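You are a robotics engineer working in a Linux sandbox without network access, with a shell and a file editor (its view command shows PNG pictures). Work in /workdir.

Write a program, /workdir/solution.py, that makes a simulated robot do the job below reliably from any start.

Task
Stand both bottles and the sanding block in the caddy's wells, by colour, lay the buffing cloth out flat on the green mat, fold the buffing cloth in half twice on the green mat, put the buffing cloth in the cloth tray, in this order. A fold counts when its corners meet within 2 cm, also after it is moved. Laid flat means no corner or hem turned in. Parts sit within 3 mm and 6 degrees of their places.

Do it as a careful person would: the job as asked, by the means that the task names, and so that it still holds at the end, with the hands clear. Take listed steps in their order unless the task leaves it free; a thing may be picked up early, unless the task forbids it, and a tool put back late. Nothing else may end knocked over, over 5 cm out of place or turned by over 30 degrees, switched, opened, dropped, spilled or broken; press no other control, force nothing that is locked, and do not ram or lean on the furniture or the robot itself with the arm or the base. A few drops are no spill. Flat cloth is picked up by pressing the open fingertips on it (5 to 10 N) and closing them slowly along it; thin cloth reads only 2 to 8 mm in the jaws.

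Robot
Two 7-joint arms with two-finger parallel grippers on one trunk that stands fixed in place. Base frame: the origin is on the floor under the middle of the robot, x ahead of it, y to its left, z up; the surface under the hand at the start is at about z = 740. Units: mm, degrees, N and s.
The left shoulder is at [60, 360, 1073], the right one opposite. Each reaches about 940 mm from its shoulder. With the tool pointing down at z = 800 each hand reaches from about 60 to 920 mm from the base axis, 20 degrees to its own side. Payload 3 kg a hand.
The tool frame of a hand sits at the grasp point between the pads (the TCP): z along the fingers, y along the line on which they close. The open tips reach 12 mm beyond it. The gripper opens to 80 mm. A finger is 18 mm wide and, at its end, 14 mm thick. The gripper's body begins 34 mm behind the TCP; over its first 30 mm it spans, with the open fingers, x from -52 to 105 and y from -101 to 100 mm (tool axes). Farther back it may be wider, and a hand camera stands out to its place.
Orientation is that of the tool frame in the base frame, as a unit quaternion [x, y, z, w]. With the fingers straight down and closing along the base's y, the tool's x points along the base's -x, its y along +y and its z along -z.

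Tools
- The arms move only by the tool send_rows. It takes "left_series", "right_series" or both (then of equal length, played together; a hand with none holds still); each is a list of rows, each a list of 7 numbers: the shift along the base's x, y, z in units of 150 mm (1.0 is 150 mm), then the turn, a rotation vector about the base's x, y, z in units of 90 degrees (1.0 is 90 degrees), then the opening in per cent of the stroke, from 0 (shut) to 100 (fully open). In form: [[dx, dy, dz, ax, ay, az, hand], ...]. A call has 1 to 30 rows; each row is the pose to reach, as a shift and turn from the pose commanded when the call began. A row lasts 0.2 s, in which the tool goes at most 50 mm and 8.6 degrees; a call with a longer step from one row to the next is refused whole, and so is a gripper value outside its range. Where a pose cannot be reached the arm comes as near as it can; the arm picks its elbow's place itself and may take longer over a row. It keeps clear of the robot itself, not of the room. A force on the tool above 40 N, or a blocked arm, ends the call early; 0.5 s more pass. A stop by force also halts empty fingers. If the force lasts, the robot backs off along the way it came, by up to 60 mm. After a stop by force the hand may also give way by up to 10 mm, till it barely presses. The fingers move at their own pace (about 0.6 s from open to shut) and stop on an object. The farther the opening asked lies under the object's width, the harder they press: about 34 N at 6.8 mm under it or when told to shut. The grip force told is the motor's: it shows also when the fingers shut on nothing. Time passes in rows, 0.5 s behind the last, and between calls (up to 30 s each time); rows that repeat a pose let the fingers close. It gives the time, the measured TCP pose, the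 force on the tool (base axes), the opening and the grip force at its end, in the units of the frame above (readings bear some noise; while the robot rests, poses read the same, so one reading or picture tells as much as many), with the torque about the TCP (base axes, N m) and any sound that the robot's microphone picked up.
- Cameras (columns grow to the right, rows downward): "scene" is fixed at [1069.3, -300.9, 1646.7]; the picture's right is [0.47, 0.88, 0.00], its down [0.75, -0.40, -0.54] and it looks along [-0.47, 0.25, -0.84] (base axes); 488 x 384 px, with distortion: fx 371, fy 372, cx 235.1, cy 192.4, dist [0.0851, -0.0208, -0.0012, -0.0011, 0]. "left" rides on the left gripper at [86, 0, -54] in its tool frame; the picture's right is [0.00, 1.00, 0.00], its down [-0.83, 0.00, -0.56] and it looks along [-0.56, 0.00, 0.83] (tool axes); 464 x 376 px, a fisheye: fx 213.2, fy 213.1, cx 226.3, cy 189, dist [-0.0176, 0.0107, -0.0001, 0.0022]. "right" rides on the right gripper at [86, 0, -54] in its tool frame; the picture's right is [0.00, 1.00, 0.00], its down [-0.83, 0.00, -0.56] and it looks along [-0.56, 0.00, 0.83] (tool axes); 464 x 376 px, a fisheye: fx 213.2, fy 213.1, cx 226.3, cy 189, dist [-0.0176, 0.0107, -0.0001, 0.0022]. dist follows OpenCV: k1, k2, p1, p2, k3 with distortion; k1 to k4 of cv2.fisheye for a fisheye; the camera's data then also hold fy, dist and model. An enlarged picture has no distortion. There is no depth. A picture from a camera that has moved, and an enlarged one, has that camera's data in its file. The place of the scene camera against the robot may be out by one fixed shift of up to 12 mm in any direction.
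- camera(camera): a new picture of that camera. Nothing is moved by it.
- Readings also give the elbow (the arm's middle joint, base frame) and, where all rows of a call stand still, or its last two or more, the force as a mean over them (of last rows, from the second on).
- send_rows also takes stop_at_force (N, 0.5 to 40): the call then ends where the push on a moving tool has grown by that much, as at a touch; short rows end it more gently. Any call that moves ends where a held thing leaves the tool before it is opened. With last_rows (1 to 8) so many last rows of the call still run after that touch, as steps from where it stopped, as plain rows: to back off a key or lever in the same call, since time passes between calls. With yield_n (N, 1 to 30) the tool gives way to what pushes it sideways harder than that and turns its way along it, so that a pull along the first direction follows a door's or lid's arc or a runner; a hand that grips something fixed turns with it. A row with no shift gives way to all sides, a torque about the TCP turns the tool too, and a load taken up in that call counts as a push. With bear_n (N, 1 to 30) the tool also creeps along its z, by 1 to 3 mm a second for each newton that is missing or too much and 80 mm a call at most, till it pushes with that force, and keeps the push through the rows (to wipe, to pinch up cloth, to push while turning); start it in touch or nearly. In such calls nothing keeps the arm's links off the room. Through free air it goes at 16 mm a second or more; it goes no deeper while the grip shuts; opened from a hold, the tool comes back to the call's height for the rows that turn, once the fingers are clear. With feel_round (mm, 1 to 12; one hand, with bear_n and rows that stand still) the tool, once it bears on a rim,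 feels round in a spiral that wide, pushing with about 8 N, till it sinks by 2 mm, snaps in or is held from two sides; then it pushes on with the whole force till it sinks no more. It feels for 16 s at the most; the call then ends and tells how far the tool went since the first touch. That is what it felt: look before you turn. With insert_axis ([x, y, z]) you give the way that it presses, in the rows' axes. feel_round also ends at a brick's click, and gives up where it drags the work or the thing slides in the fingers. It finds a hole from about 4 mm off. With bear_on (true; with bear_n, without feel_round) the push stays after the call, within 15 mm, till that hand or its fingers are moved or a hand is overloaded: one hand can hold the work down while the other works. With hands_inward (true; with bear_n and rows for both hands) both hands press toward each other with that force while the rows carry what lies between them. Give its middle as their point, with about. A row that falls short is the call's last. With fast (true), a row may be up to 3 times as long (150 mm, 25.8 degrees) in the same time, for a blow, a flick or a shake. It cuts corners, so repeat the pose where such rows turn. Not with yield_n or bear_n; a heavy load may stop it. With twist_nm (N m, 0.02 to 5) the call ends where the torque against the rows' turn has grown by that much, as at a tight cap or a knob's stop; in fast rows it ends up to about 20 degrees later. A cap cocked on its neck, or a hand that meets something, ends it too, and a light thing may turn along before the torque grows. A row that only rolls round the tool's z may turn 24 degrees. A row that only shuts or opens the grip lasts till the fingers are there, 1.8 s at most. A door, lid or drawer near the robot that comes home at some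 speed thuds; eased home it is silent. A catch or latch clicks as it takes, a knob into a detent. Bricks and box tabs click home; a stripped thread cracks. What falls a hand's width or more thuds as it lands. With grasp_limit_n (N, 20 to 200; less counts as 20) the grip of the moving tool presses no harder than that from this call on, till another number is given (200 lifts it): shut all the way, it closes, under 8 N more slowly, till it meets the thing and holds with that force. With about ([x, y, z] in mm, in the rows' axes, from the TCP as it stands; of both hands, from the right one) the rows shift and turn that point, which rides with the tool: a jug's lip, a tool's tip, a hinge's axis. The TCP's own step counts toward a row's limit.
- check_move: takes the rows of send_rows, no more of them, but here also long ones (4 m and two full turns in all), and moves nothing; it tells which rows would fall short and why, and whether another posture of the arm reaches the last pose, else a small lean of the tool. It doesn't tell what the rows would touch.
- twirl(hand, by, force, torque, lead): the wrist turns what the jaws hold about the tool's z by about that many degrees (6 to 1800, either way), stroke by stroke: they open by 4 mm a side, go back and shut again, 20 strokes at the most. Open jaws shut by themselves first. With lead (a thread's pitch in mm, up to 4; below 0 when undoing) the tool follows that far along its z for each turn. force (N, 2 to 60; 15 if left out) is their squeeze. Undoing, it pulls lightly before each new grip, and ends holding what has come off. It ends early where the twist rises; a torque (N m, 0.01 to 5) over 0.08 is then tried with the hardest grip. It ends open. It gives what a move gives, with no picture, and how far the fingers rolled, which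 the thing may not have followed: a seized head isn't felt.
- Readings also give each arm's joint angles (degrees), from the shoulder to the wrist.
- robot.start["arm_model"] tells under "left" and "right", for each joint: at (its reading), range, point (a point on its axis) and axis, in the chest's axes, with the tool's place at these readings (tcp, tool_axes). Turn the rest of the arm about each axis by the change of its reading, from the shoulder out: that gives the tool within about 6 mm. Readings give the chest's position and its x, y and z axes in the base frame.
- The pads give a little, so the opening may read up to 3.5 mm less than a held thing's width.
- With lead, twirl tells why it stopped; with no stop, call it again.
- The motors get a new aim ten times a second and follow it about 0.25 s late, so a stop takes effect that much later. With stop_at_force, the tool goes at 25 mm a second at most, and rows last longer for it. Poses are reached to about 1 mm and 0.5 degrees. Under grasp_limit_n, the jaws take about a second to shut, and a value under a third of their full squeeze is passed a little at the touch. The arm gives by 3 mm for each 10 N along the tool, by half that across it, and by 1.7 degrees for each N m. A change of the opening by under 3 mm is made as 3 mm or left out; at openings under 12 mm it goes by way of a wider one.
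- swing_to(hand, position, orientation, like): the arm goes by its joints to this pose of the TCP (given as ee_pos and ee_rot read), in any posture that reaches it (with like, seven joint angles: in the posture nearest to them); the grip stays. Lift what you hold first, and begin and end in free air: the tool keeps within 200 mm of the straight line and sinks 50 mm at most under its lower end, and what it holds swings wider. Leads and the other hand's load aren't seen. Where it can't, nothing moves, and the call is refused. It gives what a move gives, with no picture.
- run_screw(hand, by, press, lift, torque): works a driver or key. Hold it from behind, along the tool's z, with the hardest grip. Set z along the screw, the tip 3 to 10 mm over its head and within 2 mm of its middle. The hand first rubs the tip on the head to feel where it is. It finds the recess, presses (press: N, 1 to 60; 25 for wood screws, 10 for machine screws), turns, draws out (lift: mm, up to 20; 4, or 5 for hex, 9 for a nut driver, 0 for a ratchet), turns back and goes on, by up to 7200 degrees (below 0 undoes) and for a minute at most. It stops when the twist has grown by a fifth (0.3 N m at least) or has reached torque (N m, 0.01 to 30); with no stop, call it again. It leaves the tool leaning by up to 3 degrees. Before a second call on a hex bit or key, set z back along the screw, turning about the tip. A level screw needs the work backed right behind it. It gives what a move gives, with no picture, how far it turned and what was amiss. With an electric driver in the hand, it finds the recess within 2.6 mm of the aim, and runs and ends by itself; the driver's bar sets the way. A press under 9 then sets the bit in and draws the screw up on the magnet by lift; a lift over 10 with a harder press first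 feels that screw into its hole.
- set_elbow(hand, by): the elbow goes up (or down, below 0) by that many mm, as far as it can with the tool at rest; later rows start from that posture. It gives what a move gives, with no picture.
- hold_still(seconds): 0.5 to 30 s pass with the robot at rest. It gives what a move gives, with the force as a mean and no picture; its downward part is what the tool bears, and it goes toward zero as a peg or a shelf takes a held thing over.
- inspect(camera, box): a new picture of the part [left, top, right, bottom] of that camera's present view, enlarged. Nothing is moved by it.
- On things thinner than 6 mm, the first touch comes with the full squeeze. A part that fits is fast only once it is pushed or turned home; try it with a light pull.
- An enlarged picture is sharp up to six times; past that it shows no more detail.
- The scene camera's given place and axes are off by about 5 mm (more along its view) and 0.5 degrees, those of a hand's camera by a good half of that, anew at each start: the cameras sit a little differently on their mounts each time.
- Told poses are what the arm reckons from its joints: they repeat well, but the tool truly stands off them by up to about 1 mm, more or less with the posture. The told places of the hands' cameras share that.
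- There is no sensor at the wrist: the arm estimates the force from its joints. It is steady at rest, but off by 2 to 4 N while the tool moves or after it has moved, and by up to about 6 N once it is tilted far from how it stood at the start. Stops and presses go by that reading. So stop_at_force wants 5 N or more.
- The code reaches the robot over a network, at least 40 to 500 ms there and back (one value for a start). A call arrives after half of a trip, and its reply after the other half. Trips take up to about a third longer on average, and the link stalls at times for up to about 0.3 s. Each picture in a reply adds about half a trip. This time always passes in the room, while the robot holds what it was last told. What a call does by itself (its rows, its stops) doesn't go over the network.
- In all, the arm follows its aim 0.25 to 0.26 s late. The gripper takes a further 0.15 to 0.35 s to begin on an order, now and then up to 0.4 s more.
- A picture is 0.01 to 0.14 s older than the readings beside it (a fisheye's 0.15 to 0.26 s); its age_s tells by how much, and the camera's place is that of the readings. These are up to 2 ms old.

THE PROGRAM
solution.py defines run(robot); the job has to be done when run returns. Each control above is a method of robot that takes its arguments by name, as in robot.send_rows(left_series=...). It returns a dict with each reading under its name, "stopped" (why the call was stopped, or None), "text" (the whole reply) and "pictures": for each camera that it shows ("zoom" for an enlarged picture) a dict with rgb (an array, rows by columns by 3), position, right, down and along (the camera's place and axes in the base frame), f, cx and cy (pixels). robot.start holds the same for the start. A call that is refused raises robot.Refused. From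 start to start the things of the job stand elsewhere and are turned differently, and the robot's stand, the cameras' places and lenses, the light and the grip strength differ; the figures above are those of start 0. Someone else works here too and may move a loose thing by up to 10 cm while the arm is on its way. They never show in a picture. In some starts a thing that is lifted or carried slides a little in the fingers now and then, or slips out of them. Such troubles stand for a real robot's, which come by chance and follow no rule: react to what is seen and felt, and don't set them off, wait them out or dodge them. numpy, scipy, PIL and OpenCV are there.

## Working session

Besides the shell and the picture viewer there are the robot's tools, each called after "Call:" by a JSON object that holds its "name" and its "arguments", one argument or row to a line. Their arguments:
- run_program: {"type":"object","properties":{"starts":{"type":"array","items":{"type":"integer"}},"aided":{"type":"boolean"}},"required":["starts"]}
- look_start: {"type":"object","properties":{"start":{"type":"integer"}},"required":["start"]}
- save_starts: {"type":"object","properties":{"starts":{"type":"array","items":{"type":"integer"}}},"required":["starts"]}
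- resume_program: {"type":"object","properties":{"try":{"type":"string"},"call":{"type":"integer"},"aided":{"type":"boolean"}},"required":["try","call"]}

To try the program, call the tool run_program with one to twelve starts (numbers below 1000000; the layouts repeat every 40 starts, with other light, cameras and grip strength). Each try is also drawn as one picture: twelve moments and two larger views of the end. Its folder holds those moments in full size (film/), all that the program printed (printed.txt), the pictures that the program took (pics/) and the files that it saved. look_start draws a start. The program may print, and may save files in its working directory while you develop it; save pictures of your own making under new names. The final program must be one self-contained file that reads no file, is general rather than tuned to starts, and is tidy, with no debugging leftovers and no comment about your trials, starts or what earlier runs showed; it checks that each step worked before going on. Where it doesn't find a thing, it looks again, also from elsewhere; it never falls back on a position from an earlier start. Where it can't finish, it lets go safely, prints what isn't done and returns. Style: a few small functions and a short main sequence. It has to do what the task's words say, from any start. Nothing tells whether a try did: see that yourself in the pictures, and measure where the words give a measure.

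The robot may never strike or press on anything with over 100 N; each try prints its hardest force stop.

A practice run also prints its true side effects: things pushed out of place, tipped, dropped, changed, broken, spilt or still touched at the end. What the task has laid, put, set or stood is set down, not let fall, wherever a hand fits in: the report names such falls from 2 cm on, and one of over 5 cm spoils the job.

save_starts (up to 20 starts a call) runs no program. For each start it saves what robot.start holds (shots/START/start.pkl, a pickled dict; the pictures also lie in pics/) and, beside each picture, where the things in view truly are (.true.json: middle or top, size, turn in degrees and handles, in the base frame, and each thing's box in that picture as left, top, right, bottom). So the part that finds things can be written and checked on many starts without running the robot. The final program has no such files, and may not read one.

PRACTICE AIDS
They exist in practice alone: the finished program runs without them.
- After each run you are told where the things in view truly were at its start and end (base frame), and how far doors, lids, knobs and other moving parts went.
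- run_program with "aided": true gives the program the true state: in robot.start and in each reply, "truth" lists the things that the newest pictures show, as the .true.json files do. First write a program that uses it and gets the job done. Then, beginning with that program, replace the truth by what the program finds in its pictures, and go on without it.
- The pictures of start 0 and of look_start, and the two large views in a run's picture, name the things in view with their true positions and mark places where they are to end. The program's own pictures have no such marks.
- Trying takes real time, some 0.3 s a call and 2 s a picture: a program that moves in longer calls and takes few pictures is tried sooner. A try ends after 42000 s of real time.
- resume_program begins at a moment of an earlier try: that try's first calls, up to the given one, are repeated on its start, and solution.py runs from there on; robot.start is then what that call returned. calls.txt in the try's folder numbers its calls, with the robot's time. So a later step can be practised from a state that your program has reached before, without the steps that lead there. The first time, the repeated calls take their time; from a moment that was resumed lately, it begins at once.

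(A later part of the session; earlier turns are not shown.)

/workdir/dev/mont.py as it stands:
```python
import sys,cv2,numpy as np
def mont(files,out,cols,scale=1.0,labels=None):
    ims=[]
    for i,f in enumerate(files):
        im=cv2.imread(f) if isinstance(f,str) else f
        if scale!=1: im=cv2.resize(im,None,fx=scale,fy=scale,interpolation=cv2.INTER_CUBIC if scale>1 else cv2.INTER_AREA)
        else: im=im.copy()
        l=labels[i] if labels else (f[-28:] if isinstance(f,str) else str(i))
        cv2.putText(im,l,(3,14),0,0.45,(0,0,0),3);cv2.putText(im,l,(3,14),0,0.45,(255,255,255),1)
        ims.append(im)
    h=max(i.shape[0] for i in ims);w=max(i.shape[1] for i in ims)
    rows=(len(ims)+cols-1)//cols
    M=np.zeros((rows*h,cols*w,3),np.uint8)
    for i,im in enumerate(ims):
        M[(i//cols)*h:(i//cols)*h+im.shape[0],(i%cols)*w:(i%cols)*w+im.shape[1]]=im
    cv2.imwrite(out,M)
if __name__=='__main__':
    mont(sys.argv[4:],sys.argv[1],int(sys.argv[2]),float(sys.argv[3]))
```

```bash
cd /workdir && cat src/e_hold.py src/f_spread.py
```

```text
# ---------------------------------------------------------------- holding the cloth

FINGER = 13.0           # thickness of a fingertip


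def holds(rig, hands):
    return all(rig.opening(h) > 0.8 for h in hands)


def tipped(q, lean):
    """The pose with the whole hand turned about a level axis."""
    turned_to = Rot.from_rotvec([lean[1], -lean[0], 0], degrees=True) * tool_rot(q)
    axis = turned_to.apply([0, 0, 1])
    q = changed(q, lean=unit(axis[:2]) * np.degrees(np.arccos(np.clip(-axis[2], -1, 1))))
    return changed(q, yaw=q[3] - (tool_rot(q).inv() * turned_to).as_rotvec(degrees=True)[2])


def resting(q, floor):
    """The pose at the height at which the lowest edge of the fingertips is on a floor."""
    return changed(q, z=floor + np.abs(tool_rot(q).as_matrix()[2]) @ [9, q[6] / 2 + FINGER, TIP])


def pair_poses(middle, z, angle, width, lean=(0, 0), gap=0.0):
    """Both hands on a line that runs at this angle from the right one to the left one, cameras outward.
    Hands that are close lean apart."""
    apart = np.clip((230 - width) / 5, 0, 27)
    return {h: tipped(pose(middle + SIDE[h] * width / 2 * way(angle), z, angle - 90 - 90 * SIDE[h],
                           -SIDE[h] * apart * way(angle), gap), lean) for h in HANDS}


def strain(poses, obstacles, exact=False):
    """The awkwardness of one hand's pose or of both, with what it costs to have a wrist near the other arm."""
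    taken = {h: q if exact else leaned_out(h, q) for h, q in poses.items()}
    cost = sum(awkwardness(h, q, obstacles) + 0.3 * norm(q[4:6] - poses[h][4:6]) for h, q in taken.items())
    wrists = {h: (q[:3] - 207 * finger_way(q))[:2] for h, q in taken.items()}
    for hand in HANDS if len(poses) > 1 else ():
        out, between = outward(hand, wrists[hand]), wrists[OTHER[hand]] - wrists[hand]
        aside = -SIDE[hand] * between @ left_of(out)
        cost += 0.004 * max(0, 200 - aside - max(0, between @ out)) ** 2
    return cost


def carry(rig, stations, **how):
    """Takes the holding hands through stations of poses. Tells whether they got there with the cloth."""
    stopped = rig.move({h: [s[h] for s in stations] for h in stations[0]}, **{'step': 30, **how})
    return not stopped and holds(rig, stations[0])


def swing(middle, angle, goal, goal_angle, z, width):
    return [pair_poses(middle + (goal - middle) * t, z, angle + (goal_angle - angle) * t, width)
            for t in np.linspace(0, 1, 2 + int(abs(goal_angle - angle) / 8))]


def touch_down(rig, spots, depth):
    """Sets the open fingertips gently on the mat, or on cloth that is at most this deep."""
    for h in spots:
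        make_way(rig, h)
    if (rig.move({h: [changed(rig.aim[h], z=max(rig.aim[h][2], 950)), changed(q, z=950)] for h, q in spots.items()})
            or rig.move({h: [resting(q, MAT + 70), resting(q, MAT + depth + 4)] for h, q in spots.items()},
                        step=30, exact=True)):
        return False
    for h, q in spots.items():
        rig.move({h: [resting(q, MAT - 1.5)]}, step=1.4, exact=True, stop_at_force=12)
    for h, q in spots.items():
        rig.grip([h], [q[6]] * 2, bear_n=7)
    log('  pressed', [(round(float(rig.pos(h)[2] - resting(q, MAT)[2]), 1), rig.read[h + '_ft_force'][2]) for h, q in spots.items()])
    return True


def shut(rig, hands, gaps):
    if rig.grip(hands, [*gaps, 0]):
        rig.grip(hands, [0, 0])
    for h in hands:
        rig.aim[h] = rig.measured(h, 0)
    log('  shut', [rig.opening(h) for h in hands], 'call', rig.robot.calls)
    return holds(rig, hands)


def pinch(rig, spots, depth):
    """Presses the open fingertips on the cloth and closes them along it, which raises a ridge in its top layer."""
    return touch_down(rig, spots, depth) and shut(rig, spots, np.linspace(max(q[6] for q in spots.values()), 0, 7)[1:])


def scooping(q, inward, depth, gap):
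    """From the pose in which the fingers end shut: the one at this opening that has the inner fingertip
    on cloth of this depth and the outer one on the mat."""
    slope = depth / (FINGER + max(gap, 20))
    q = tipped(changed(q, xy=q[:2] - gap / 2 * inward, gap=gap), np.degrees(slope) * inward)
    return changed(q, z=MAT + depth - slope * gap / 2 + np.abs(tool_rot(q).as_matrix()[2]) @ [9, 0, TIP])


def scoop(rig, spots, inward, depth, gap):
    """Takes all layers at an edge: the inner fingertip pins them while the outer one gathers them along the mat."""
    paths = {h: [scooping(q, inward, depth, g) for g in (*np.arange(gap, 11, -4), 6, 0, 0)] for h, q in spots.items()}
    if not touch_down(rig, {h: path[0] for h, path in paths.items()}, 1):
        return False
    rig.read = rig.robot.send_rows(**{h + '_series': [row(path[0][:3], tool_rot(path[0]), q) for q in path[1:]]
                                      for h, path in paths.items()})
    return shut(rig, spots, [0])


def let_go(rig, hands, gap=30):
    """Opens the fingers and draws them back."""
    gap = max(gap, *(rig.aim[h][6] for h in hands))
    rig.grip(hands, [gap, gap])
    ways = {}
    for h in hands:
        q = rig.measured(h, gap)
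        q[:3] -= 40 * finger_way(q)
        ways[h] = [q, changed(q, z=q[2] + 60)]
    rig.move(ways, step=25)


def put_down(rig, mat):
    """Lowers whatever still hangs in a hand onto the mat and lets go."""
    for hand in sorted(HANDS, key=lambda h: holds(rig, [h])):
        if rig.aim[hand][6] < 1:
            q = rig.measured(hand, 0)
            if holds(rig, [hand]) and q[2] > MAT + 60:
                park(rig, [OTHER[hand]])
                q = changed(q, xy=mat.at(*np.clip(mat.local(q[:2]), -80, 60)), lean=(0, 0))
                rig.move({hand: [q, changed(q, z=MAT + 60)]}, step=30)
            let_go(rig, [hand])


# ---------------------------------------------------------------- spreading the cloth

HEM_GAP = 50.0          # opening for a pinch at a hem
BITE = 19.0             # from a hem to the middle of a pinch
END = 16.0              # from a corner to the middle of a pinch, along the hem
HANG = MAT + CLOTH + 40     # height at which a cloth held by its hem is clear of the mat


def tip_options(mat, view, obstacles):
    """Ways to lift the cloth by one point of its outline, each with its cost."""
    hand = nearer_hand(view.centre)
    for c in view.corners:
        xy = c.tip + BITE * c.inward
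        cost, spot = easiest(hand, [resting(pose(xy, 0, yaw_for(hand, xy, yaw), tilt * way(yaw), HEM_GAP), MAT)
                                    for tilt in (0, 20, 40) for yaw in heading(c.inward) + np.array([90, -90])], obstacles)
        if norm(spot[4:6]) and awkwardness(hand, changed(spot, lean=(0, 0)), obstacles) < cost + 10:
            spot = changed(spot, lean=(0, 0))
        yield (cost + 700 - norm(c.tip - view.centre) + abs(c.angle - 85) - 300 * np.mean(c.light),
               trail_by_tip, (hand, spot, c.inward))


def trail_by_tip(rig, mat, obstacles, hand, spot, inward):
    """Lifts the cloth by one point and draws it across the mat, so that its farthest corner trails behind."""
    side = -np.sign(mat.local((500, 0))[1])
    start, end = mat.at(-165, -side * 165), mat.at(125, side * 130)
    lead = unit(end - start)
    yaw = yaw_for(hand, start, spot[3] + heading(lead) - heading(-inward))
    _, last = easiest(hand, [leaned_out(hand, pose(end, MAT + 35, yaw_for(hand, end, yaw + turn), gap=0))
                             for turn in (0, 180)], obstacles)
    top = pose(start, MAT + 440, last[3], gap=0)
    lift = [changed(spot, xy=spot[:2] + 60 * inward, z=MAT + 260, gap=0), top]
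    trail = [changed(top, z=top[2] - 45), changed(top, xy=start + 70 * lead, z=top[2] - 85), last]
    return (pinch(rig, {hand: spot}, 10) and carry(rig, [{hand: q} for q in lift], step=45, hold=5)
            and carry(rig, [{hand: q} for q in trail]))


def hem_spots(a, b, inward):
    """The middle and the angle of a pinch with both hands at two points of a hem, and its poses."""
    middle, angle = (a + b) / 2 + BITE * inward, 90 + wrap(heading(a - b) - 90, 180)
    return middle, angle, {h: resting(q, MAT) for h, q in pair_poses(middle, 0, angle, norm(a - b), gap=HEM_GAP).items()}


def trail_stations(start, lead, length, angle, width):
    return [pair_poses(start, HANG - 50, angle, width), pair_poses(start + 50 * lead, HANG - 85, angle, width),
            pair_poses(start + length * lead, MAT + 24, angle, width, -15 * lead)]


def trail_by_hem(rig, mat, obstacles, a, b, inward, width, start, lead, angle):
    """Pinches a hem at two points, lifts the cloth clear and lays it down again from its lower edge on."""
    middle, first, spots = hem_spots(a, b, inward)
    lift = [pair_poses(middle + 30 * inward, MAT + 150, first, norm(a - b)),
            *swing(middle + 60 * inward, first, start, angle, HANG, width)]
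    return (pinch(rig, spots, 6) and carry(rig, lift, step=35, hold=5)
            and carry(rig, trail_stations(start, lead, 315, angle, width)))


def trail_cost(start, lead, angle, width, obstacles):
    return sum(strain(s, obstacles) for s in [pair_poses(start, HANG, angle, width),
                                              trail_stations(start, lead, 315, angle, width)[-1]])


def true_corners(view):
    return [c for c in view.corners if 72 < c.angle < 108 and min(c.light) > 0.9 and min(c.lengths) >= 35]


def whole_hem_options(mat, view, obstacles):
    """Ways to lay the cloth out square on the mat by two neighbouring corners."""
    width = CLOTH - 2 * END - 4
    for first, second in itertools.permutations(true_corners(view), 2):
        along = unit(second.tip - first.tip)
        if (0.9 * CLOTH < norm(second.tip - first.tip) < 1.04 * CLOTH
                and first.ways[0] @ along > 0.9 and second.ways[1] @ along < -0.9):
            a, b, inward = first.tip + END * along, second.tip - END * along, left_of(along)
            cost = strain(hem_spots(a, b, inward)[2], obstacles, True)
            for u, v in itertools.product((-15, -30, -45), range(-45, 46, 15)):
                lay = (mat.at(u + 165, v), -mat.axes[0], mat.angle + 90)
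                yield (cost + trail_cost(*lay, width, obstacles) + 0.01 * (u * u + v * v), trail_by_hem,
                       (a, b, inward, width, *lay))


def part_hem_options(mat, view, obstacles):
    """Ways to lay the cloth by a corner and a point of its hem; the corner's other hem then lies straight."""
    for c, k in itertools.product(true_corners(view), (0, 1)):
        if c.lengths[k] < 105 or c.light[k] < 0.93:
            continue
        along, width = c.ways[k], min(c.lengths[k] - END - 16, 200)
        a, inward = c.tip + END * along, left_of(along) * (1 - 2 * k)
        _, first, spots = hem_spots(a, a + width * along, inward)
        cost = 260 - width + strain(spots, obstacles, True)
        corner_side = -np.sign(along @ way(first))
        for turn in (-40, 40):
            angle = 90 + turn
            lead = left_of(way(angle)) * np.sign(-inward @ left_of(way(first)))
            centre = mat.at(-25, 0) + corner_side * 20 * way(angle)
            hem = centre + corner_side * (width / 2 + END) * way(angle)
            after = hem_spots(hem - 150 * lead, hem + 130 * lead, -corner_side * way(angle))[2]
            yield (cost + trail_cost(centre - 170 * lead, lead, angle, width, obstacles) + min(strain(after, obstacles, True), 80),
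                   trail_by_hem, (a, a + width * along, inward, width, centre - 170 * lead, lead, angle))


def lies_flat(mat, quad):
    return quad.matches(CLOTH, CLOTH, 13) and mat.inset(quad.corners).min() > -20


def spread_cloth(rig, mat, tray, obstacles):
    """Lifts and lays the cloth till it lies flat on the mat. Returns its sides."""
    for _ in range(12):
        view = find_cloth(rig, mat, tray)
        dbg(rig, 'top', view)
        quad = Quad(view.outline)
        if lies_flat(mat, quad):
            return quad
        cost, action, details = min(itertools.chain(*(options(mat, view, obstacles) for options in
                                                      (whole_hem_options, part_hem_options, tip_options))), key=lambda o: o[0])
        log('  ->', action.__name__, round(cost), [np.round(d, 1).tolist() for d in details if not isinstance(d, str)])
        if action(rig, mat, obstacles, *details):
            let_go(rig, [h for h in HANDS if rig.aim[h][6] < 1])
        put_down(rig, mat)
    raise Failed('the cloth does not lie flat')
```

```bash
cd /workdir && cat src/d_clothsee.py src/g_fold.py
```

```text
# ---------------------------------------------------------------- seeing the cloth

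def cloth_mask(plan, mat):
    """The largest orange patch of a map; on the mat, all that is not green belongs to it."""
    hue, sat, val = hsv(cv2.GaussianBlur(plan.rgb, (0, 0), 0.7))
    orange = np.where((hue > 8) & (hue < 40) & (val > 0.08) & plan.seen, sat - 0.015 * (hue - 30), 0)
    labels, count = ndimage.label(ndimage.binary_opening(orange > 0.62, iterations=2))
    if not count:
        return labels > 0
    core = labels == 1 + np.argmax(np.bincount(labels.ravel())[1:])
    inset = mat.inset(plan.points[:, :2]).reshape(hue.shape)
    green = ndimage.binary_opening((hue > 90) & (hue < 190) & (sat > 0.25) & (inset > -12))
    on_mat = np.zeros(hue.shape, np.uint8)
    if green.any():
        cv2.fillConvexPoly(on_mat, cv2.convexHull(cv2.findNonZero(green.astype(np.uint8))), 1)
    on_mat = ndimage.binary_erosion(on_mat, iterations=2) | (inset > 10)
    pale = on_mat & ((hue < 70) | (hue > 340)) & (val > 0.12) & (sat > 0.12) & plan.seen
    return ndimage.binary_fill_holes(ndimage.binary_dilation(core, iterations=40, mask=pale | (orange > 0.56)))


def outline_of(plan, mask):
    """The mask's border, anticlockwise, a point every millimetre."""
    found = cv2.findContours(mask.astype(np.uint8), cv2.RETR_EXTERNAL, cv2.CHAIN_APPROX_NONE)[0]
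    points = ndimage.gaussian_filter1d(plan.place(max(found, key=len)), 1.5, axis=0, mode='wrap')
    if cv2.contourArea(points.astype(np.float32), True) < 0:
        points = points[::-1]
    points = np.vstack([points, points[:1]])
    run = np.r_[0, np.cumsum(np.linalg.norm(np.diff(points, axis=0), axis=1))]
    return np.stack([np.interp(np.arange(0, run[-1]), run, c) for c in points.T], 1)


def fit_line(points):
    middle = points.mean(0)
    direction = np.linalg.svd(points - middle, full_matrices=False)[2][0]
    return middle, direction * np.sign(direction @ (points[-1] - points[0]))


def straight_run(points, slack=3.5):
    """How many of the points, from the first on, lie along one line."""
    count = 25
    while count + 5 < len(points):
        middle, direction = fit_line(points[6:count + 5])
        if np.abs((points[6:count + 5] - middle) @ left_of(direction)).max() > slack + count / 100:
            break
        count += 5
    return count


class Corner:
    """A convex point of the outline, with the two edges that leave it."""

    def __init__(self, view, index):
        ring = np.roll(view.outline, -index, axis=0)
        self.tip, self.index = ring[0], index
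        self.sides = (ring, np.roll(ring[::-1], 1, axis=0))
        self.lengths = [straight_run(side[:340]) for side in self.sides]
        self.ways = [fit_line(side[6:min(n, 70)])[1] for side, n in zip(self.sides, self.lengths)]
        self.angle = (heading(self.ways[1]) - heading(self.ways[0])) % 360
        self.inward = unit(self.ways[0] + self.ways[1])
        self.light = [np.roll(view.light, -index)[::sign][8:max(n - 15, 25)].mean()
                      for sign, n in zip((1, -1), self.lengths)]


class ClothView:
    """The cloth as seen from above."""

    def __init__(self, plan, mat):
        self.plan, self.mask = plan, cloth_mask(plan, mat)
        self.area = self.mask.sum() * plan.grain ** 2
        if self.area < 3000:
            raise Failed('the cloth is not in view')
        self.centre = np.array([plan.x[self.mask].mean(), plan.y[self.mask].mean()])
        self.outline = outline_of(plan, self.mask)
        self.whole = ndimage.binary_erosion(plan.seen, iterations=8)[self.mask].all()
        ahead, behind = (np.roll(self.outline, n, axis=0) - self.outline for n in (-14, 14))
        chord = ahead - behind
        self.normal = chord[:, ::-1] * [1, -1] / np.linalg.norm(chord, axis=1, keepdims=True)
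        value = cv2.GaussianBlur(plan.rgb.max(2).astype(np.float32), (0, 0), 1.5)
        near, far = (plan.sample(value, self.outline + d * self.normal) for d in (6, 22))
        self.light = np.clip(near / np.maximum(far, 1), 0, 1.02)
        angle = np.degrees(np.arctan2(behind[:, 1], behind[:, 0]) - np.arctan2(ahead[:, 1], ahead[:, 0])) % 360
        sharp = (angle == ndimage.minimum_filter1d(angle, 25, mode='wrap')) & (angle < 145)
        self.corners = [Corner(self, i) for i in np.flatnonzero(sharp)]


class Quad:
    """Four straight sides fitted to an outline; the corners run anticlockwise from the near right one."""

    def __init__(self, outline):
        box = Rect(*np.array(cv2.minAreaRect(outline.astype(np.float32)), object)[[0, 2, 1]])
        corners = np.array([box.at(*(box.size / 2 * s)) for s in ((-1, -1), (1, -1), (1, 1), (-1, 1))])
        normals, offsets = [], []
        for a, b in zip(corners, np.roll(corners, -1, axis=0)):
            along, across = (outline - (a + b) / 2) @ unit(b - a), (outline - a) @ left_of(unit(b - a))
            near = outline[(np.abs(along) < 0.36 * norm(b - a)) & (across < 35)]
            point, direction = fit_line(near if len(near) > 0.4 * norm(b - a) else np.array([a, b]))
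            normals.append(left_of(direction))
            offsets.append(left_of(direction) @ point)
        self.corners = np.array([np.linalg.lstsq([normals[i - 1], normals[i]], [offsets[i - 1], offsets[i]])[0]
                                 for i in range(4)])
        self.outline, self.centre = outline, self.corners.mean(0)
        self.middles = (self.corners + np.roll(self.corners, -1, axis=0)) / 2
        self.spans = sorted(np.linalg.norm(self.middles[:2] - self.middles[2:], axis=1))
        self.blunt = max(np.linalg.norm(outline - c, axis=1).min() for c in self.corners)
        self.ragged = max(abs(cv2.pointPolygonTest(self.corners.astype(np.float32), p, True)) for p in outline[::3])
        log('  quad', self.corners.round().astype(int).tolist(), np.round(self.spans), round(self.blunt, 1), round(self.ragged, 1))

    def matches(self, short, long, slack):
        return max(*np.abs(np.subtract(self.spans, (short, long))), self.blunt, self.ragged) < slack


def look_down(rig, hand, xy, half, turn=0, height=1.9):
    """An enlarged picture of the bench round a point, taken from above."""
    out = outward(hand, xy)
    for lean in range(-12, 40, 4):
        q = view_pose([*xy, MAT], max(height * half, 320), heading(out) - SIDE[hand] * turn, (lean + turn / 5) * out)
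        if stretch(hand, q) < ARM_SPAN:
            break
    make_way(rig, hand)
    rig.move({hand: [changed(rig.aim[hand], z=max(rig.aim[hand][2], 950)), q]}, hold=1)
    rig.settle(hand)
    return picture(rig, hand, put(box_body(2 * half, 2 * half, 0, 0), [*xy, MAT, q[3]]))


def measure_mat(rig, hand, mat):
    """Views the mat from three sides, which also tells how the camera sits on the hand."""
    cams = [look_down(rig, hand, mat.centre, 260, *view) for view in ((150, 1.7), (75, 1.3), (0, 1.9))]
    views = [(cam, colour_mask(cam['rgb'], 'green'), box_body(*MAT_SIZE, 0, MAT - BENCH)) for cam in cams]
    place, share, mount = fit(views, [*mat.centre, BENCH, mat.angle], (16, 8, 4, 2), with_mount=True)
    log('mat', hand, place.round(1).tolist(), round(share, 2), mount.round(2).tolist())
    if share < 0.5:
        return mat
    rig.mount[hand] += mount
    return Rect(place, place[3], MAT_SIZE)


def see_cloth(rig, mat, xy, half=235):
    return ClothView(Plan(look_down(rig, nearer_hand(xy), xy, half), xy, half + 40, MAT + 2), mat)


def find_cloth(rig, mat, tray):
    """A view of the whole cloth; it is looked for on the mat first, then round it."""
    for xy in (mat.centre, tray.centre, mat.at(-230, 0), 2 * mat.centre - tray.centre, mat.at(150, 0)):
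        try:
            view = see_cloth(rig, mat, xy)
            return view if view.whole else see_cloth(rig, mat, view.centre, 270)
        except Failed:
            continue
    raise Failed('the cloth was not found')


# ---------------------------------------------------------------- folding and stowing the cloth

HALF = CLOTH / 2
MIDDLE_GAP = 56.0       # opening for the pinch along the first crease
END_GAP, END_DEPTH, END_WIDTH = 36.0, 2.8, 116.0    # scoop at the end of the once folded cloth
STACK_GAP, STACK_DEPTH = 50.0, 5.0                  # scoop at the four corners of the twice folded cloth
SHY = 4.0               # a scoop's outer fingertip lands this far off the edge


def end_spots(middle, inward):
    return pair_poses(middle + (END_GAP - SHY) * inward, MAT + 18, heading(inward) + 90, END_WIDTH)


def drape_stations(centre, angle, width):
    """Lays a cloth that hangs by its middle line; the crease ends toward the robot."""
    lead = left_of(way(angle))
    return [pair_poses(centre - 102 * lead, MAT + 145, angle, width),
            pair_poses(centre + 70 * lead, MAT + 24, angle, width, -20 * lead)]


def drape_cost(mat, obstacles, centre, angle, width):
    inward = way(angle) * np.sign(way(angle)[0])
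    inset = mat.inset(put(box_body(CLOTH, HALF, 0, 0), [*centre, 0, angle])[:, :2]).min()
    return (3 * max(0, 14 - inset) + sum(strain(s, obstacles) for s in drape_stations(centre, angle, width))
            + strain({h: changed(q, z=MAT + 40) for h, q in end_spots(centre - (HALF - 12) * inward, inward).items()},
                     obstacles, True))


def fold_once(rig, mat, sheet, obstacles):
    """Pinches the flat cloth along its middle line, lifts it so that its halves hang together, and lays it down."""
    right, left = sheet.middles[[0, 2]]
    middle, first, width = (left + right) / 2, heading(left - right), norm(left - right) - 30
    centre, angle = min(((mat.at(u, v), a) for u in range(-60, 1, 15) for v in range(-30, 31, 15)
                         for a in (35, 45, 55, 65, 115, 125, 135, 145)), key=lambda p: drape_cost(mat, obstacles, *p, width))
    log('fold once', mat.local(centre).round(), angle, round(drape_cost(mat, obstacles, centre, angle, width)))
    spots = pair_poses(middle, MAT, first, width, gap=MIDDLE_GAP)
    for hand, q in spots.items():
        spots[hand] = min((resting(changed(q, lean=-tilt * way(q[3])), MAT) for tilt in (0, 12, -12, 24, -22, 36)),
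                          key=lambda p: awkwardness(hand, p, obstacles) + 0.3 * norm(p[4:6]))
    if not pinch(rig, spots, 2):
        return False
    return (carry(rig, swing(middle, first, centre - 102 * left_of(way(angle)), angle, MAT + 180, width), hold=3)
            and carry(rig, drape_stations(centre, angle, width), step=25))


def seen_near(rig, hand, mat, xy):
    """The points of cloth round a place on the mat, as the camera of a holding hand shows them."""
    plan = Plan(picture(rig, hand), xy, 70, MAT + 3, 0.7)
    mask = ndimage.binary_opening(cloth_mask(plan, mat), iterations=2)
    dbg_near(rig, plan, mask)
    return plan.points[mask.ravel(), :2]


def layer_missed(rig, hand, mat, xy):
    """Whether cloth still lies at a place from which all layers should have been lifted."""
    return (np.linalg.norm(seen_near(rig, hand, mat, xy) - xy, axis=1) < 12).sum() > 150


def zigzag(start, angle, steps):
    return [pair_poses(start + run * way(angle - 90), MAT + z, angle, END_WIDTH) for run, z in steps]


def stack_spots(hand, tip, inward):
    xy = tip + (STACK_GAP - SHY) * inward
    return [pose(xy, MAT + 17, yaw_for(hand, xy, heading(inward) + turn), gap=0) for turn in (90, -90)]


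def zigzag_cost(mat, obstacles, start, angle, open_hand, tray_hand):
    lead, out = way(angle - 90), SIDE[open_hand] * way(angle)
    inset = mat.inset(put(box_body(HALF, HALF, 0, 0), [*(start + 85 * lead), 0, angle])[:, :2]).min()
    stack = stack_spots(tray_hand, start + HALF / 2 * out, unit(lead - out))
    return (0.05 * max(0, 50 - inset) ** 2 + 0.05 * abs(angle - 90) + easiest(tray_hand, stack, obstacles)[0]
            + sum(strain(s, obstacles) for s in zigzag(start, angle, ((0, 310), (205, 135), (40, 24)))))


def fold_again(rig, mat, strip, obstacles, tray_hand):
    """Lifts the once folded cloth by its near end, lays half of it away from the robot and the other half
    back on top, onto the lower corners as they are seen. Returns where the four corners meet, or None."""
    i = min(range(4), key=lambda i: strip.middles[i][0] - 9 * norm(strip.middles[i] - strip.centre))
    inward = unit(strip.centre - strip.middles[i])
    first, grip = heading(inward) + 90, strip.middles[i] + (END_GAP - SHY) * inward
    hand = 'left' if inward[1] < 0 else 'right'
    start, angle = min(((mat.at(u, v), a) for u in (-150, -130, -110, -90) for v in range(-80, 81, 40)
                        for a in range(50, 131, 20)), key=lambda p: zigzag_cost(mat, obstacles, *p, hand, tray_hand))
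    log('fold again', mat.local(start).round(), angle, round(zigzag_cost(mat, obstacles, start, angle, hand, tray_hand)))
    if not (scoop(rig, end_spots(strip.middles[i], inward), inward, END_DEPTH, END_GAP)
            and carry(rig, zigzag(grip, first, [(20, 55)]), step=20, hold=1)):
        return None
    if layer_missed(rig, hand, mat, strip.middles[i] + 14 * inward + SIDE[hand] * 60 * way(first)):
        carry(rig, zigzag(grip, first, [(0, 24)]), step=20)
        return None
    lead, out = way(angle - 90), SIDE[hand] * way(angle)
    if not (carry(rig, zigzag(grip, first, [(70, 165)]) + swing(grip + 90 * inward, first, start, angle, MAT + 310, END_WIDTH), hold=4)
            and carry(rig, zigzag(start, angle, ((0, 282), (205, 135), (165, 112), (115, 78))), step=22, hold=1)):
        return None
    corner = start + 8 * lead + HALF / 2 * out
    for run, z in ((55, 44), (LANDING, 25)):
        points = seen_near(rig, hand, mat, corner) - corner
        if len(points):
            points = points[np.linalg.norm(points - points[np.argmax(points @ (out - lead))], axis=1) < 30]
            corner = corner + np.percentile(points @ lead, 1) * lead + np.percentile(points @ out, 99) * out
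        aside = (corner - start) @ out - END_WIDTH / 2 - 14
        turned_to = angle - SIDE[hand] * np.degrees(aside / HALF)
        hold = corner + run * way(turned_to - 90) - SIDE[hand] * (END_WIDTH / 2 + 14) * way(turned_to)
        log('  corner', corner.round(1), round((corner - start) @ lead, 1), round(aside, 1))
        if not carry(rig, [pair_poses(hold, MAT + z, turned_to, END_WIDTH, (44 - z) / 2 * lead)], step=15, hold=1):
            return None
    return corner
LANDING = 28


def tray_stations(hand, tray, side, obstacles):
    """The cost and the poses of the easiest way to lay the hanging cloth along a diagonal of the tray.
    side: the hand's yaw against the way in which it draws."""
    options = []
    for turn in (45, 135, 225, 315):
        lead = way(tray.angle + turn)
        q = pose(tray.centre, 0, yaw_for(hand, tray.centre, tray.angle + turn + side), gap=0)
        path = [changed(q, xy=q[:2] + run * lead, z=MAT + z) for run, z in ((-150, 245), (-114, 240), (-114, 195), (74, 28))]
        path[-1] = tipped(path[-1], -15 * lead)
        options.append((sum(strain({hand: p}, obstacles) for p in path), [{hand: p} for p in path]))
    return min(options, key=lambda o: o[0])


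def stow(rig, hand, mat, tray, square, corner, obstacles):
    """Takes the folded cloth by its four corners and lays it in the tray. Returns the tray as last seen, or None."""
    tip = min(square.corners, key=lambda c: norm(c - corner))
    inward = unit(square.centre - tip)
    tip = tip + ((square.outline - tip) @ inward).min() * inward
    spot = min(stack_spots(hand, tip, inward), key=lambda q: awkwardness(hand, changed(q, xy=tip + 20 * inward), obstacles)
               + tray_stations(hand, tray, q[3] - heading(-inward), obstacles)[0])
    lift = [{hand: changed(spot, xy=spot[:2] + run * inward, z=MAT + z)} for run, z in ((0, 26), (20, 65), (70, 165), (85, 240))]
    if not (scoop(rig, {hand: spot}, inward, STACK_DEPTH, STACK_GAP) and carry(rig, lift[1:2], step=20, hold=1)):
        return None
    if layer_missed(rig, hand, mat, tip + 20 * inward):
        carry(rig, lift[:1], step=20)
        return None
    if not carry(rig, lift[2:]):
        return None
    for _ in range(3):
        _, stations = tray_stations(hand, tray, spot[3] - heading(-inward), obstacles)
        if not carry(rig, stations[:1], hold=2):
            return None
        seen = find_sheet([picture(rig, hand)], 'blue', TRAY_SIZE, TRAY_RIM - 6)
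        log('  tray', tray.centre.round(), seen and seen.centre.round())
        if not seen or norm(seen.centre - tray.centre) + abs(wrap(seen.angle - tray.angle, 90)) < 14:
            break
        tray = seen
    return tray if carry(rig, stations[1:2], hold=3) and carry(rig, stations[2:], step=20) else None
```

```bash
cd /workdir && cat dev/q.py dev/k1.py dev/dbg.py dev/l.sh dev/s.sh dev/vt.py; ls runs | tail -8
```

```text
def begin(robot,m=None):
    robot=Spy(robot); rig=Rig(robot); robot.rig=rig
    t=truth(robot.start,'green mat'); mat=Rect(t['top'],t['yaw'],t['size']) if t else Rect((609,-15),0,(370,390)); rig.mat_dbg=(mat.centre,mat.angle,mat.size)
    return rig,mat
def fake_obstacles(rig,mat,tray):
    T=rig.robot.T; parts=make_parts(); sd=-np.sign(mat.local(tray.centre)[1]); caddy=np.array([*mat.at(-70*sd,270*sd),BENCH,mat.angle+90+90*sd])
    P=[put(p.shape.skin,p.seat(caddy)) for p in parts]+[put(p.shape.skin,[*T[p.name]['centre'][:2],BENCH,T[p.name]['yaw']]) for p in parts if p.name in T]
    return np.vstack(P)
def folds(rig,mat,tray,sheet,obs):
    res=[]; A='left' if mat.local(tray.centre)[1]>0 else 'right'
    if sheet is not None:
        ok=fold_once(rig,mat,sheet,obs)
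        if ok: let_go(rig,HANDS)
        put_down(rig,mat)
    v=see_cloth(rig,mat,mat.centre); dbg(rig,'top',v); strip=Quad(v.outline)
    if not strip.matches(150,300,16): return 'no strip'
    c=fold_again(rig,mat,strip,obs,A)
    if c is not None: let_go(rig,HANDS,60)
    put_down(rig,mat)
    v=see_cloth(rig,mat,mat.at(-40,0),190); dbg(rig,'top',v); sq=Quad(v.outline); res.append(spread_of(rig))
    if c is None or not sq.matches(150,150,25): return 'no square',res
    t=stow(rig,A,mat,tray,sq,c,obs)
    if t: let_go(rig,[A],40)
    put_down(rig,mat)
    v=see_cloth(rig,mat,t.centre if t else mat.centre,150); dbg(rig,'top',v); Quad(v.outline); res.append(spread_of(rig))
    return 'stowed' if t else 'not stowed',res

def run(robot):
    robot=Spy(robot); rig=Rig(robot); robot.rig=rig
    mat,tray=survey(rig); obs=fake_obstacles(rig,mat,tray)
    for h in HANDS: mat=measure_mat(rig,h,mat)
    rig.mat_dbg=(mat.centre,mat.angle,mat.size); log('true mat',robot.T['green mat_top'])
    try: print(folds(rig,mat,tray,spread_cloth(rig,mat,tray,obs),obs))
    except Failed as e: print(e)
    print('real',round(time.time()-_T0))


import pickle, time
_n = [0]
_T0 = time.time()
def log(*a):
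    with open('log.txt', 'a') as f: print(*a, file=f)
def truth(r, name, key=None):
    for t in r.get('truth', []):
        if t['name'] == name and (key is None or key in t): return t
def dbg(rig, name, view=None):
    _n[0] += 1; n = f'd{_n[0]:02d}_{name}'
    if view is None:
        c = np.mean([rig.pos(h) for h in HANDS if rig.aim[h][6] < 1] or [np.array([650, 0, 800])], 0)
        r = rig.robot.inspect(camera='scene', box=_box(rig, put(box_body(340, 340, 742, c[2] + 30), [c[0], c[1], 0, 0])))
        cv2.imwrite(n + '.png', r['pictures']['zoom']['rgb'][:, :, ::-1]); t = truth(r, 'buffing cloth')
    else:
        t = rig.__dict__.get('truth_cloth')
        pickle.dump((view.plan.cam, t, view.plan.origin + view.plan.x.shape[0] * view.plan.grain / 2, rig.__dict__.get('mat_dbg')), open(n + '.pkl', 'wb'))
    log(n, 't', rig.read['t'], 'call', rig.robot.calls, [rig.opening(h) for h in HANDS], t and np.array(t['own_corners']).astype(int).tolist(), t and t['lies_open'])
def _box(rig, pts):
    uv = project(rig.robot.start['pictures']['scene'], pts)
    return [int(v) for v in (*np.clip(uv.min(0), 0, [450, 350]), *np.clip(uv.max(0), 30, [488, 384]))]
class Spy:
    """counts calls, logs stops, keeps the truth"""
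    def __init__(s, robot):
        s._r = robot; s.start = robot.start; s.Refused = robot.Refused; s.calls = 0; s.rig = None; s.T = {}; s.keep(robot.start)
        if 'scene' not in s.start.get('pictures', {}) or 'left' not in s.start['pictures'] or 'right' not in s.start['pictures']:
            s.start = dict(s.start); s.start['pictures'] = {}
            for c in ('scene', 'left', 'right'):
                r = robot.camera(camera=c); s.start['pictures'][c] = r['pictures'][c]; s.calls += 1
                s.start['truth'] = s.start.get('truth', []) + r.get('truth', [])
            if 'left_ee_pos' not in s.start:
                r = robot.hold_still(seconds=0.5); s.calls += 1
                s.start.update({k: v for k, v in r.items() if k not in ('pictures', 'truth')})
    def keep(s, r):
        for t in r.get('truth', []): s.T[t['name'] + ('_top' if 'top' in t else '')] = t
    def __getattr__(s, name):
        f = getattr(s._r, name)
        def g(**kw):
            r = f(**kw); s.calls += 1
            if r.get('stopped'): log('  STOP call', s.calls, r["stopped"][:230])
            if name == 'send_rows':
                extra = [l for l in r['text'].split('\n') if not l.startswith(('t:', 'left_', 'right_', 'chest', 'left joints', 'right joints', 'stop'))]
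                if extra: log('  call', s.calls, ' | '.join(extra)[:260])
            if s.rig is not None and truth(r, 'buffing cloth'): s.rig.truth_cloth = truth(r, 'buffing cloth')
            s.last = r; s.keep(r)
            return r
        return g
def dbg_pic(rig, name):
    _n[0] += 1; n = f'p{_n[0]:02d}_{name}'
    (k, cam), = rig.robot.last['pictures'].items()
    pickle.dump((cam, dict(rig.robot.T), {k: v for k, v in rig.read.items() if k not in ('pictures', 'truth')}, dict(rig.mount)), open(n + '.pkl', 'wb'))
    log(n, 't', rig.read['t'], 'call', rig.robot.calls, [rig.read[h + '_joint angles'] for h in HANDS if rig.pos(h)[2] < 1100])
def snap(rig, hand, name, half=60):
    _n[0] += 1; n = f'd{_n[0]:02d}_{name}'
    cam = picture(rig, hand, put(box_body(2*half, 2*half, -half, half/2), [*rig.pos(hand), rig.aim[hand][3]]) if half else None)
    cv2.imwrite(n + '.png', cam['rgb'][::-1, ::-1, ::-1]); t = truth(rig.robot.last, 'buffing cloth')
    log(n, 'call', rig.robot.calls, [rig.opening(h) for h in HANDS], [rig.pos(h).round().tolist() for h in HANDS], t and np.array(t['own_corners']).astype(int).tolist())
def corners(rig):
    return np.array(rig.robot.T['buffing cloth']['own_corners'])
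def dbg_near(rig, plan, mask):
    _n[0] += 1; n = f'd{_n[0]:02d}_near'; im = plan.rgb[:, :, ::-1].copy()
    im[mask & ~ndimage.binary_erosion(mask)] = 255
    t = truth(rig.robot.last, 'buffing cloth')
    for k in (t['own_corners'] if t else []): cv2.circle(im, tuple(((np.array(k[:2]) - plan.origin) / plan.grain).astype(int).tolist()), 2, (255, 0, 255), 1)
    cv2.circle(im, (100, 100), 17, (255, 255, 0), 1)
    cv2.imwrite(n + '.png', im); log(n, 'call', rig.robot.calls, [rig.opening(h) for h in HANDS], t and np.array(t['own_corners']).astype(int).tolist())
def spread_of(rig):
    if 'buffing cloth' not in rig.robot.T: return None
    C = corners(rig); D = C[:, None] - C; return round(float(np.linalg.norm(D[..., :2], axis=2).max())), round(float(np.linalg.norm(D, axis=2).max()))
#!/bin/bash
# log digest of a run number
cd /workdir; for d in runs/$1_start${2:-*}; do echo "== $d"; grep -Ev "^settle|true mat|${X:-pressed|scooped}|as was asked|left the tool" $d/log.txt | cut -c1-${W:-150}; done
#!/bin/bash
cd /workdir; d=$(ls -d runs/* | tail -1); cut -c1-${W:-200} $d/log.txt | grep -v '^settle'; echo $d; tail -1 $d/calls.txt; rm -f dev/m1.png; SC=${1:-0.65} COLS=${2:-4} python3 dev/vt.py $d
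import sys,pickle,glob;sys.path.insert(0,'dev')
from mont import mont
for _f in 'a_core b_see d_clothsee'.split(): exec(open(f'src/{_f}.py').read())
def draw(v,t=None):
    im=v.plan.rgb[:,:,::-1].copy(); P=lambda p:tuple(((np.array(p[:2])-v.plan.origin)/v.plan.grain).round().astype(int).tolist())
    for p,l in zip(v.outline[::2],v.light[::2]): cv2.circle(im,P(p),0,(255,255,255) if l>0.93 else (255,0,0) if l>0.85 else (0,0,0),2)
    if t:
        for k in t['own_corners']: cv2.circle(im,P(k),5,(255,0,255),2)
    for c in v.corners:
        if 60<c.angle<120:
            for w,n in zip(c.ways,c.lengths): cv2.line(im,P(c.tip),P(c.tip+w*n),(0,0,255),1)
            s=f"{c.angle:.0f} {c.lengths[0]},{c.lengths[1]} {c.light[0]*100:.0f},{c.light[1]*100:.0f}"
            o=P(c.tip-c.inward*14); o=(min(max(o[0]-60,0),im.shape[1]-150),o[1]+4)
            cv2.putText(im,s,o,0,0.45,(0,0,0),3);cv2.putText(im,s,o,0,0.45,(0,255,255),1)
    return im
if __name__=='__main__':
    import os
    ims=[];L=[]; sc=float(os.environ.get('SC',0.6)); cols=int(os.environ.get('COLS',6))
    fs=[]
    for f in sys.argv[1:]:
        fs+=sorted(glob.glob(f+'/d[0-9]*'+os.environ.get('PAT','*'))) if os.path.isdir(f) else [f]
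    for f in fs:
        if f.endswith('png'):
            im=cv2.imread(f); ims.append(cv2.resize(im,None,fx=480/max(im.shape),fy=480/max(im.shape))); L.append(f[14:-4]); continue
        cam,t,c,m=pickle.load(open(f,'rb'))[:4]
        v=ClothView(Plan(cam,c,int(os.environ.get('HALF',240)),743,int(os.environ.get('HALF',240))/240),Rect(*m)); ims.append(draw(v,t)); L.append(f[14:-4]+f' {v.area/900:.0f}%')
    mont(ims,'dev/m1.png',cols,sc,L)
068_start0
068_start1
068_start3
068_start4
069_start0
069_start1
069_start3
069_start4
```

```bash
cd /workdir && W=210 dev/l.sh 069 0; W=210 X="pressed|quad" dev/l.sh 069 3
```

```text
== runs/069_start0
mat left [608.5, -15.0, 740.0, 0.3] 0.98 [-0.63, -0.96, -0.42, -0.23, -0.03, 0.01]
mat right [609.0, -15.4, 740.0, 0.3] 0.99 [-2.54, 0.29, 3.25, 0.16, 0.27, 0.14]
d01_top t 35.6 call 19 [80.0, 80.0] [[608, -19, 743], [663, 52, 767], [519, 28, 743], [504, -41, 753]] 0.22
  quad [[506, -40], [665, 17], [611, 128], [459, 89]] [130. 163.] 28.5 22.9
  -> trail_by_tip 354 [[625.4, 9.5, 754.0, -116.3, -0.0, -0.0, 50.0], [-0.9, 0.4]]
  shut [2.3] call 26
d02_top t 73.2 call 33 [80.0, 80.0] [[735, -189, 743], [683, -96, 743], [607, 122, 743], [529, -53, 743]] 0.45
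  quad [[515, -23], [747, -199], [783, -61], [614, 136]] [163. 274.] 27.0 23.9
  -> trail_by_tip 270 [[610.4, 103.5, 754.0, 10.4, 0.0, 0.0, 50.0], [0.2, -1.0]]
  shut [2.1] call 39
d03_top t 100.3 call 45 [80.0, 80.0] [[452, 102, 743], [636, 85, 743], [733, -146, 775], [482, -71, 743]] 0.52
  quad [[434, -44], [740, -188], [822, 6], [476, 151]] [205. 356.] 128.2 91.9
  -> trail_by_hem 177 [[496.8, -77.3], [678.4, -161.0], [0.4, 0.9], 200, [701.3, 109.0], [-0.8, -0.6], 130]
  shut [1.7, 1.7] call 53
d04_top t 142.7 call 61 [79.6, 79.8] [[575, 186, 750], [775, -25, 743], [577, -219, 754], [378, -30, 741]] 0.95
  quad [[556, -218], [781, -20], [575, 192], [374, -25]] [280. 298.] 7.9 17.3
  -> trail_by_hem 98 [[586.5, 177.6], [727.4, 35.7], [-0.7, -0.7], 200, [440.9, -109.5], [0.8, 0.6], 130]
  STOP call 69 stopped in row 2 (left hand): the force on the tool passed its limit at 50 N (the readings are from after the stop); the commanded pose is now the measured one
  shut [6.5, 2.9] call 70
d05_top t 187.1 call 77 [80.0, 80.0] [[622, 192, 760], [784, -17, 743], [595, -214, 752], [403, 4, 743]] 0.98
  quad [[593, -220], [814, -26], [623, 197], [400, 4]] [294. 295.] 17.7 11.6
  -> trail_by_hem 117 [[611.3, 187.8], [416.3, 13.9], [0.7, -0.7], 264.0, [759.0, -14.6], [-1.0, -0.0], 90.3]
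  STOP call 86 stopped in row 4 (right hand): the force on the tool passed its limit at 69 N (the readings are from after the stop); the commanded pose is now the measured one
  shut [2.5, 2.9] call 87
d06_top t 240.4 call 96 [80.0, 79.6] [[412, 122, 754], [699, 126, 743], [697, -165, 752], [420, -159, 744]] 0.95
  quad [[410, -164], [705, -166], [704, 128], [420, 126]] [289. 293.] 8.3 8.2
fold once [0. 0.] 35 81
  shut [2.5, 10.8] call 105
d07_top t 282.2 call 113 [77.9, 79.8] [[770, 2, 743], [758, 29, 743], [520, -139, 756], [520, -150, 754]] 0.52
  quad [[527, -158], [779, 4], [686, 134], [445, -34]] [154. 297.] 9.1 6.7
fold again [-90. -40.] 90 48
  shut [6.1, 2.5] call 123
d08_near call 125 [2.3, 2.5] [[770, 2, 743], [756, 27, 743], [555, -106, 804], [564, -120, 779]]
d09_near call 128 [2.3, 2.5] [[527, -128, 749], [550, -100, 752], [634, -104, 830], [634, -120, 805]]
  corner [ 520.9 -126. ] 1.7 -1.9
d10_near call 130 [2.3, 2.5] [[527, -128, 750], [550, -100, 752], [577, -102, 795], [576, -118, 770]]
  corner [ 522.3 -124.6] 3.1 -3.3
d11_top t 332.4 call 137 [80.0, 78.3] [[526, -129, 751], [544, -104, 743], [533, -100, 764], [554, -117, 751]] 0.27
  quad [[522, -128], [681, -143], [687, 26], [541, 27]] [153. 163.] 11.7 10.0
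  shut [4.8] call 145
d12_near call 147 [4.6, 78.3] [[576, -84, 801], [546, -101, 753], [569, -73, 810], [581, -88, 807]]
  tray [687. 352.] [691. 354.]
d13_top t 375.1 call 157 [79.6, 78.3] [[763, 404, 755], [649, 336, 748], [767, 383, 766], [761, 401, 756]] 0.26
  quad [[611, 241], [722, 244], [800, 423], [596, 387]] [159. 165.] 39.1 19.7
== runs/069_start3
mat left [652.1, -19.5, 740.0, 3.4] 0.98 [-0.21, 4.57, -0.17, 0.25, 0.34, 0.13]
mat right [648.7, -18.5, 740.0, 3.3] 0.94 [-0.63, 2.66, -1.52, 0.22, -0.02, 0.18]
d01_top t 43.4 call 21 [80.0, 80.0] [[716, -37, 743], [752, 25, 758], [599, -42, 743], [603, -103, 747]] 0.23
  -> trail_by_tip 359 [[737.9, 16.9, 754.0, 112.2, -0.0, 0.0, 50.0], [-0.9, -0.4]]
  shut [3.0] call 26
d02_top t 72.7 call 32 [80.0, 80.0] [[655, 76, 748], [805, -153, 755], [681, 14, 743], [533, 118, 743]] 0.37
  -> trail_by_tip 240 [[546.4, 105.6, 754.0, 45.3, 0.0, 0.0, 50.0], [0.7, -0.7]]
  shut [2.3] call 37
d03_top t 104.7 call 43 [80.0, 80.0] [[567, 3, 745], [531, 114, 753], [598, 14, 744], [789, -143, 766]] 0.54
  -> trail_by_tip 241 [[789.8, -144.2, 754.0, 81.3, 0.0, 0.0, 50.0], [-1.0, 0.2]]
  shut [2.5] call 48
d04_top t 137.7 call 54 [80.0, 80.0] [[521, -72, 743], [587, 171, 752], [614, 4, 749], [788, -157, 755]] 0.65
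  -> trail_by_tip 229 [[792.5, -147.9, 754.0, 56.1, 0.0, 0.0, 50.0], [-0.8, 0.6]]
  shut [2.7] call 59
d05_top t 166.1 call 65 [80.0, 79.6] [[578, -37, 743], [530, 126, 753], [589, -18, 764], [791, -161, 755]] 0.54
  -> trail_by_tip 213 [[787.1, -147.0, 754.0, 35.6, 0.0, 0.0, 50.0], [-0.6, 0.8]]
  shut [2.7] call 70
d06_top t 194.1 call 76 [80.0, 79.6] [[558, -44, 743], [513, 101, 753], [578, -13, 746], [787, -161, 757]] 0.56
  -> trail_by_tip 222 [[787.8, -145.1, 754.0, 41.1, 0.0, 0.0, 50.0], [-0.7, 0.8]]
  shut [2.5] call 81
d07_top t 222.2 call 87 [80.0, 80.0] [[553, -46, 743], [514, 112, 753], [583, -6, 745], [780, -162, 756]] 0.58
  -> trail_by_tip 247 [[524.6, 102.3, 754.0, 44.9, 0.0, 0.0, 50.0], [0.7, -0.7]]
  shut [3.0] call 92
d08_top t 248.6 call 98 [80.0, 80.0] [[606, -60, 743], [784, -148, 756], [607, 13, 743], [506, 79, 743]] 0.46
  -> trail_by_tip 264 [[517.5, 79.3, 754.0, 49.7, 0.0, 0.0, 50.0], [0.8, -0.6]]
  shut [2.7] call 103
d09_top t 276.2 call 109 [80.0, 79.6] [[611, 8, 744], [533, 70, 751], [615, 11, 748], [773, -159, 758]] 0.54
  -> trail_by_tip 265 [[794.7, -141.9, 754.0, 81.8, 0.0, 0.0, 50.0], [-1.0, 0.1]]
  shut [2.9] call 114
d10_top t 306.2 call 120 [80.0, 80.0] [[587, -54, 752], [609, 103, 743], [666, 4, 748], [782, -160, 756]] 0.38
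  -> trail_by_tip 292 [[597.4, 101.0, 754.0, 46.8, 0.0, 0.0, 50.0], [0.7, -0.7]]
  shut [8.9] call 125
d11_top t 333.1 call 131 [80.0, 80.0] [[593, 42, 751], [766, -139, 769], [623, -4, 761], [545, 85, 757]] 0.47
  -> trail_by_tip 275 [[783.9, -147.3, 754.0, 37.6, 0.0, 0.0, 50.0], [-0.6, 0.8]]
  shut [2.1] call 136
d12_top t 366.1 call 142 [80.0, 80.0] [[576, 51, 744], [769, -132, 769], [622, 10, 756], [542, 121, 757]] 0.52
  -> trail_by_tip 311 [[553.4, 118.9, 754.0, -142.9, -0.0, -0.0, 50.0], [0.6, -0.8]]
  shut [2.5] call 148
  STOP call 150 stopped in row 21 (left hand): the force on the tool passed its limit at 172 N (the readings are from after the stop); the commanded pose is now the measured one
```

```bash
cd /workdir && SC=0.55 COLS=6 python3 dev/vt.py runs/069_start3 runs/069_start1
```

```text
(no output)
```

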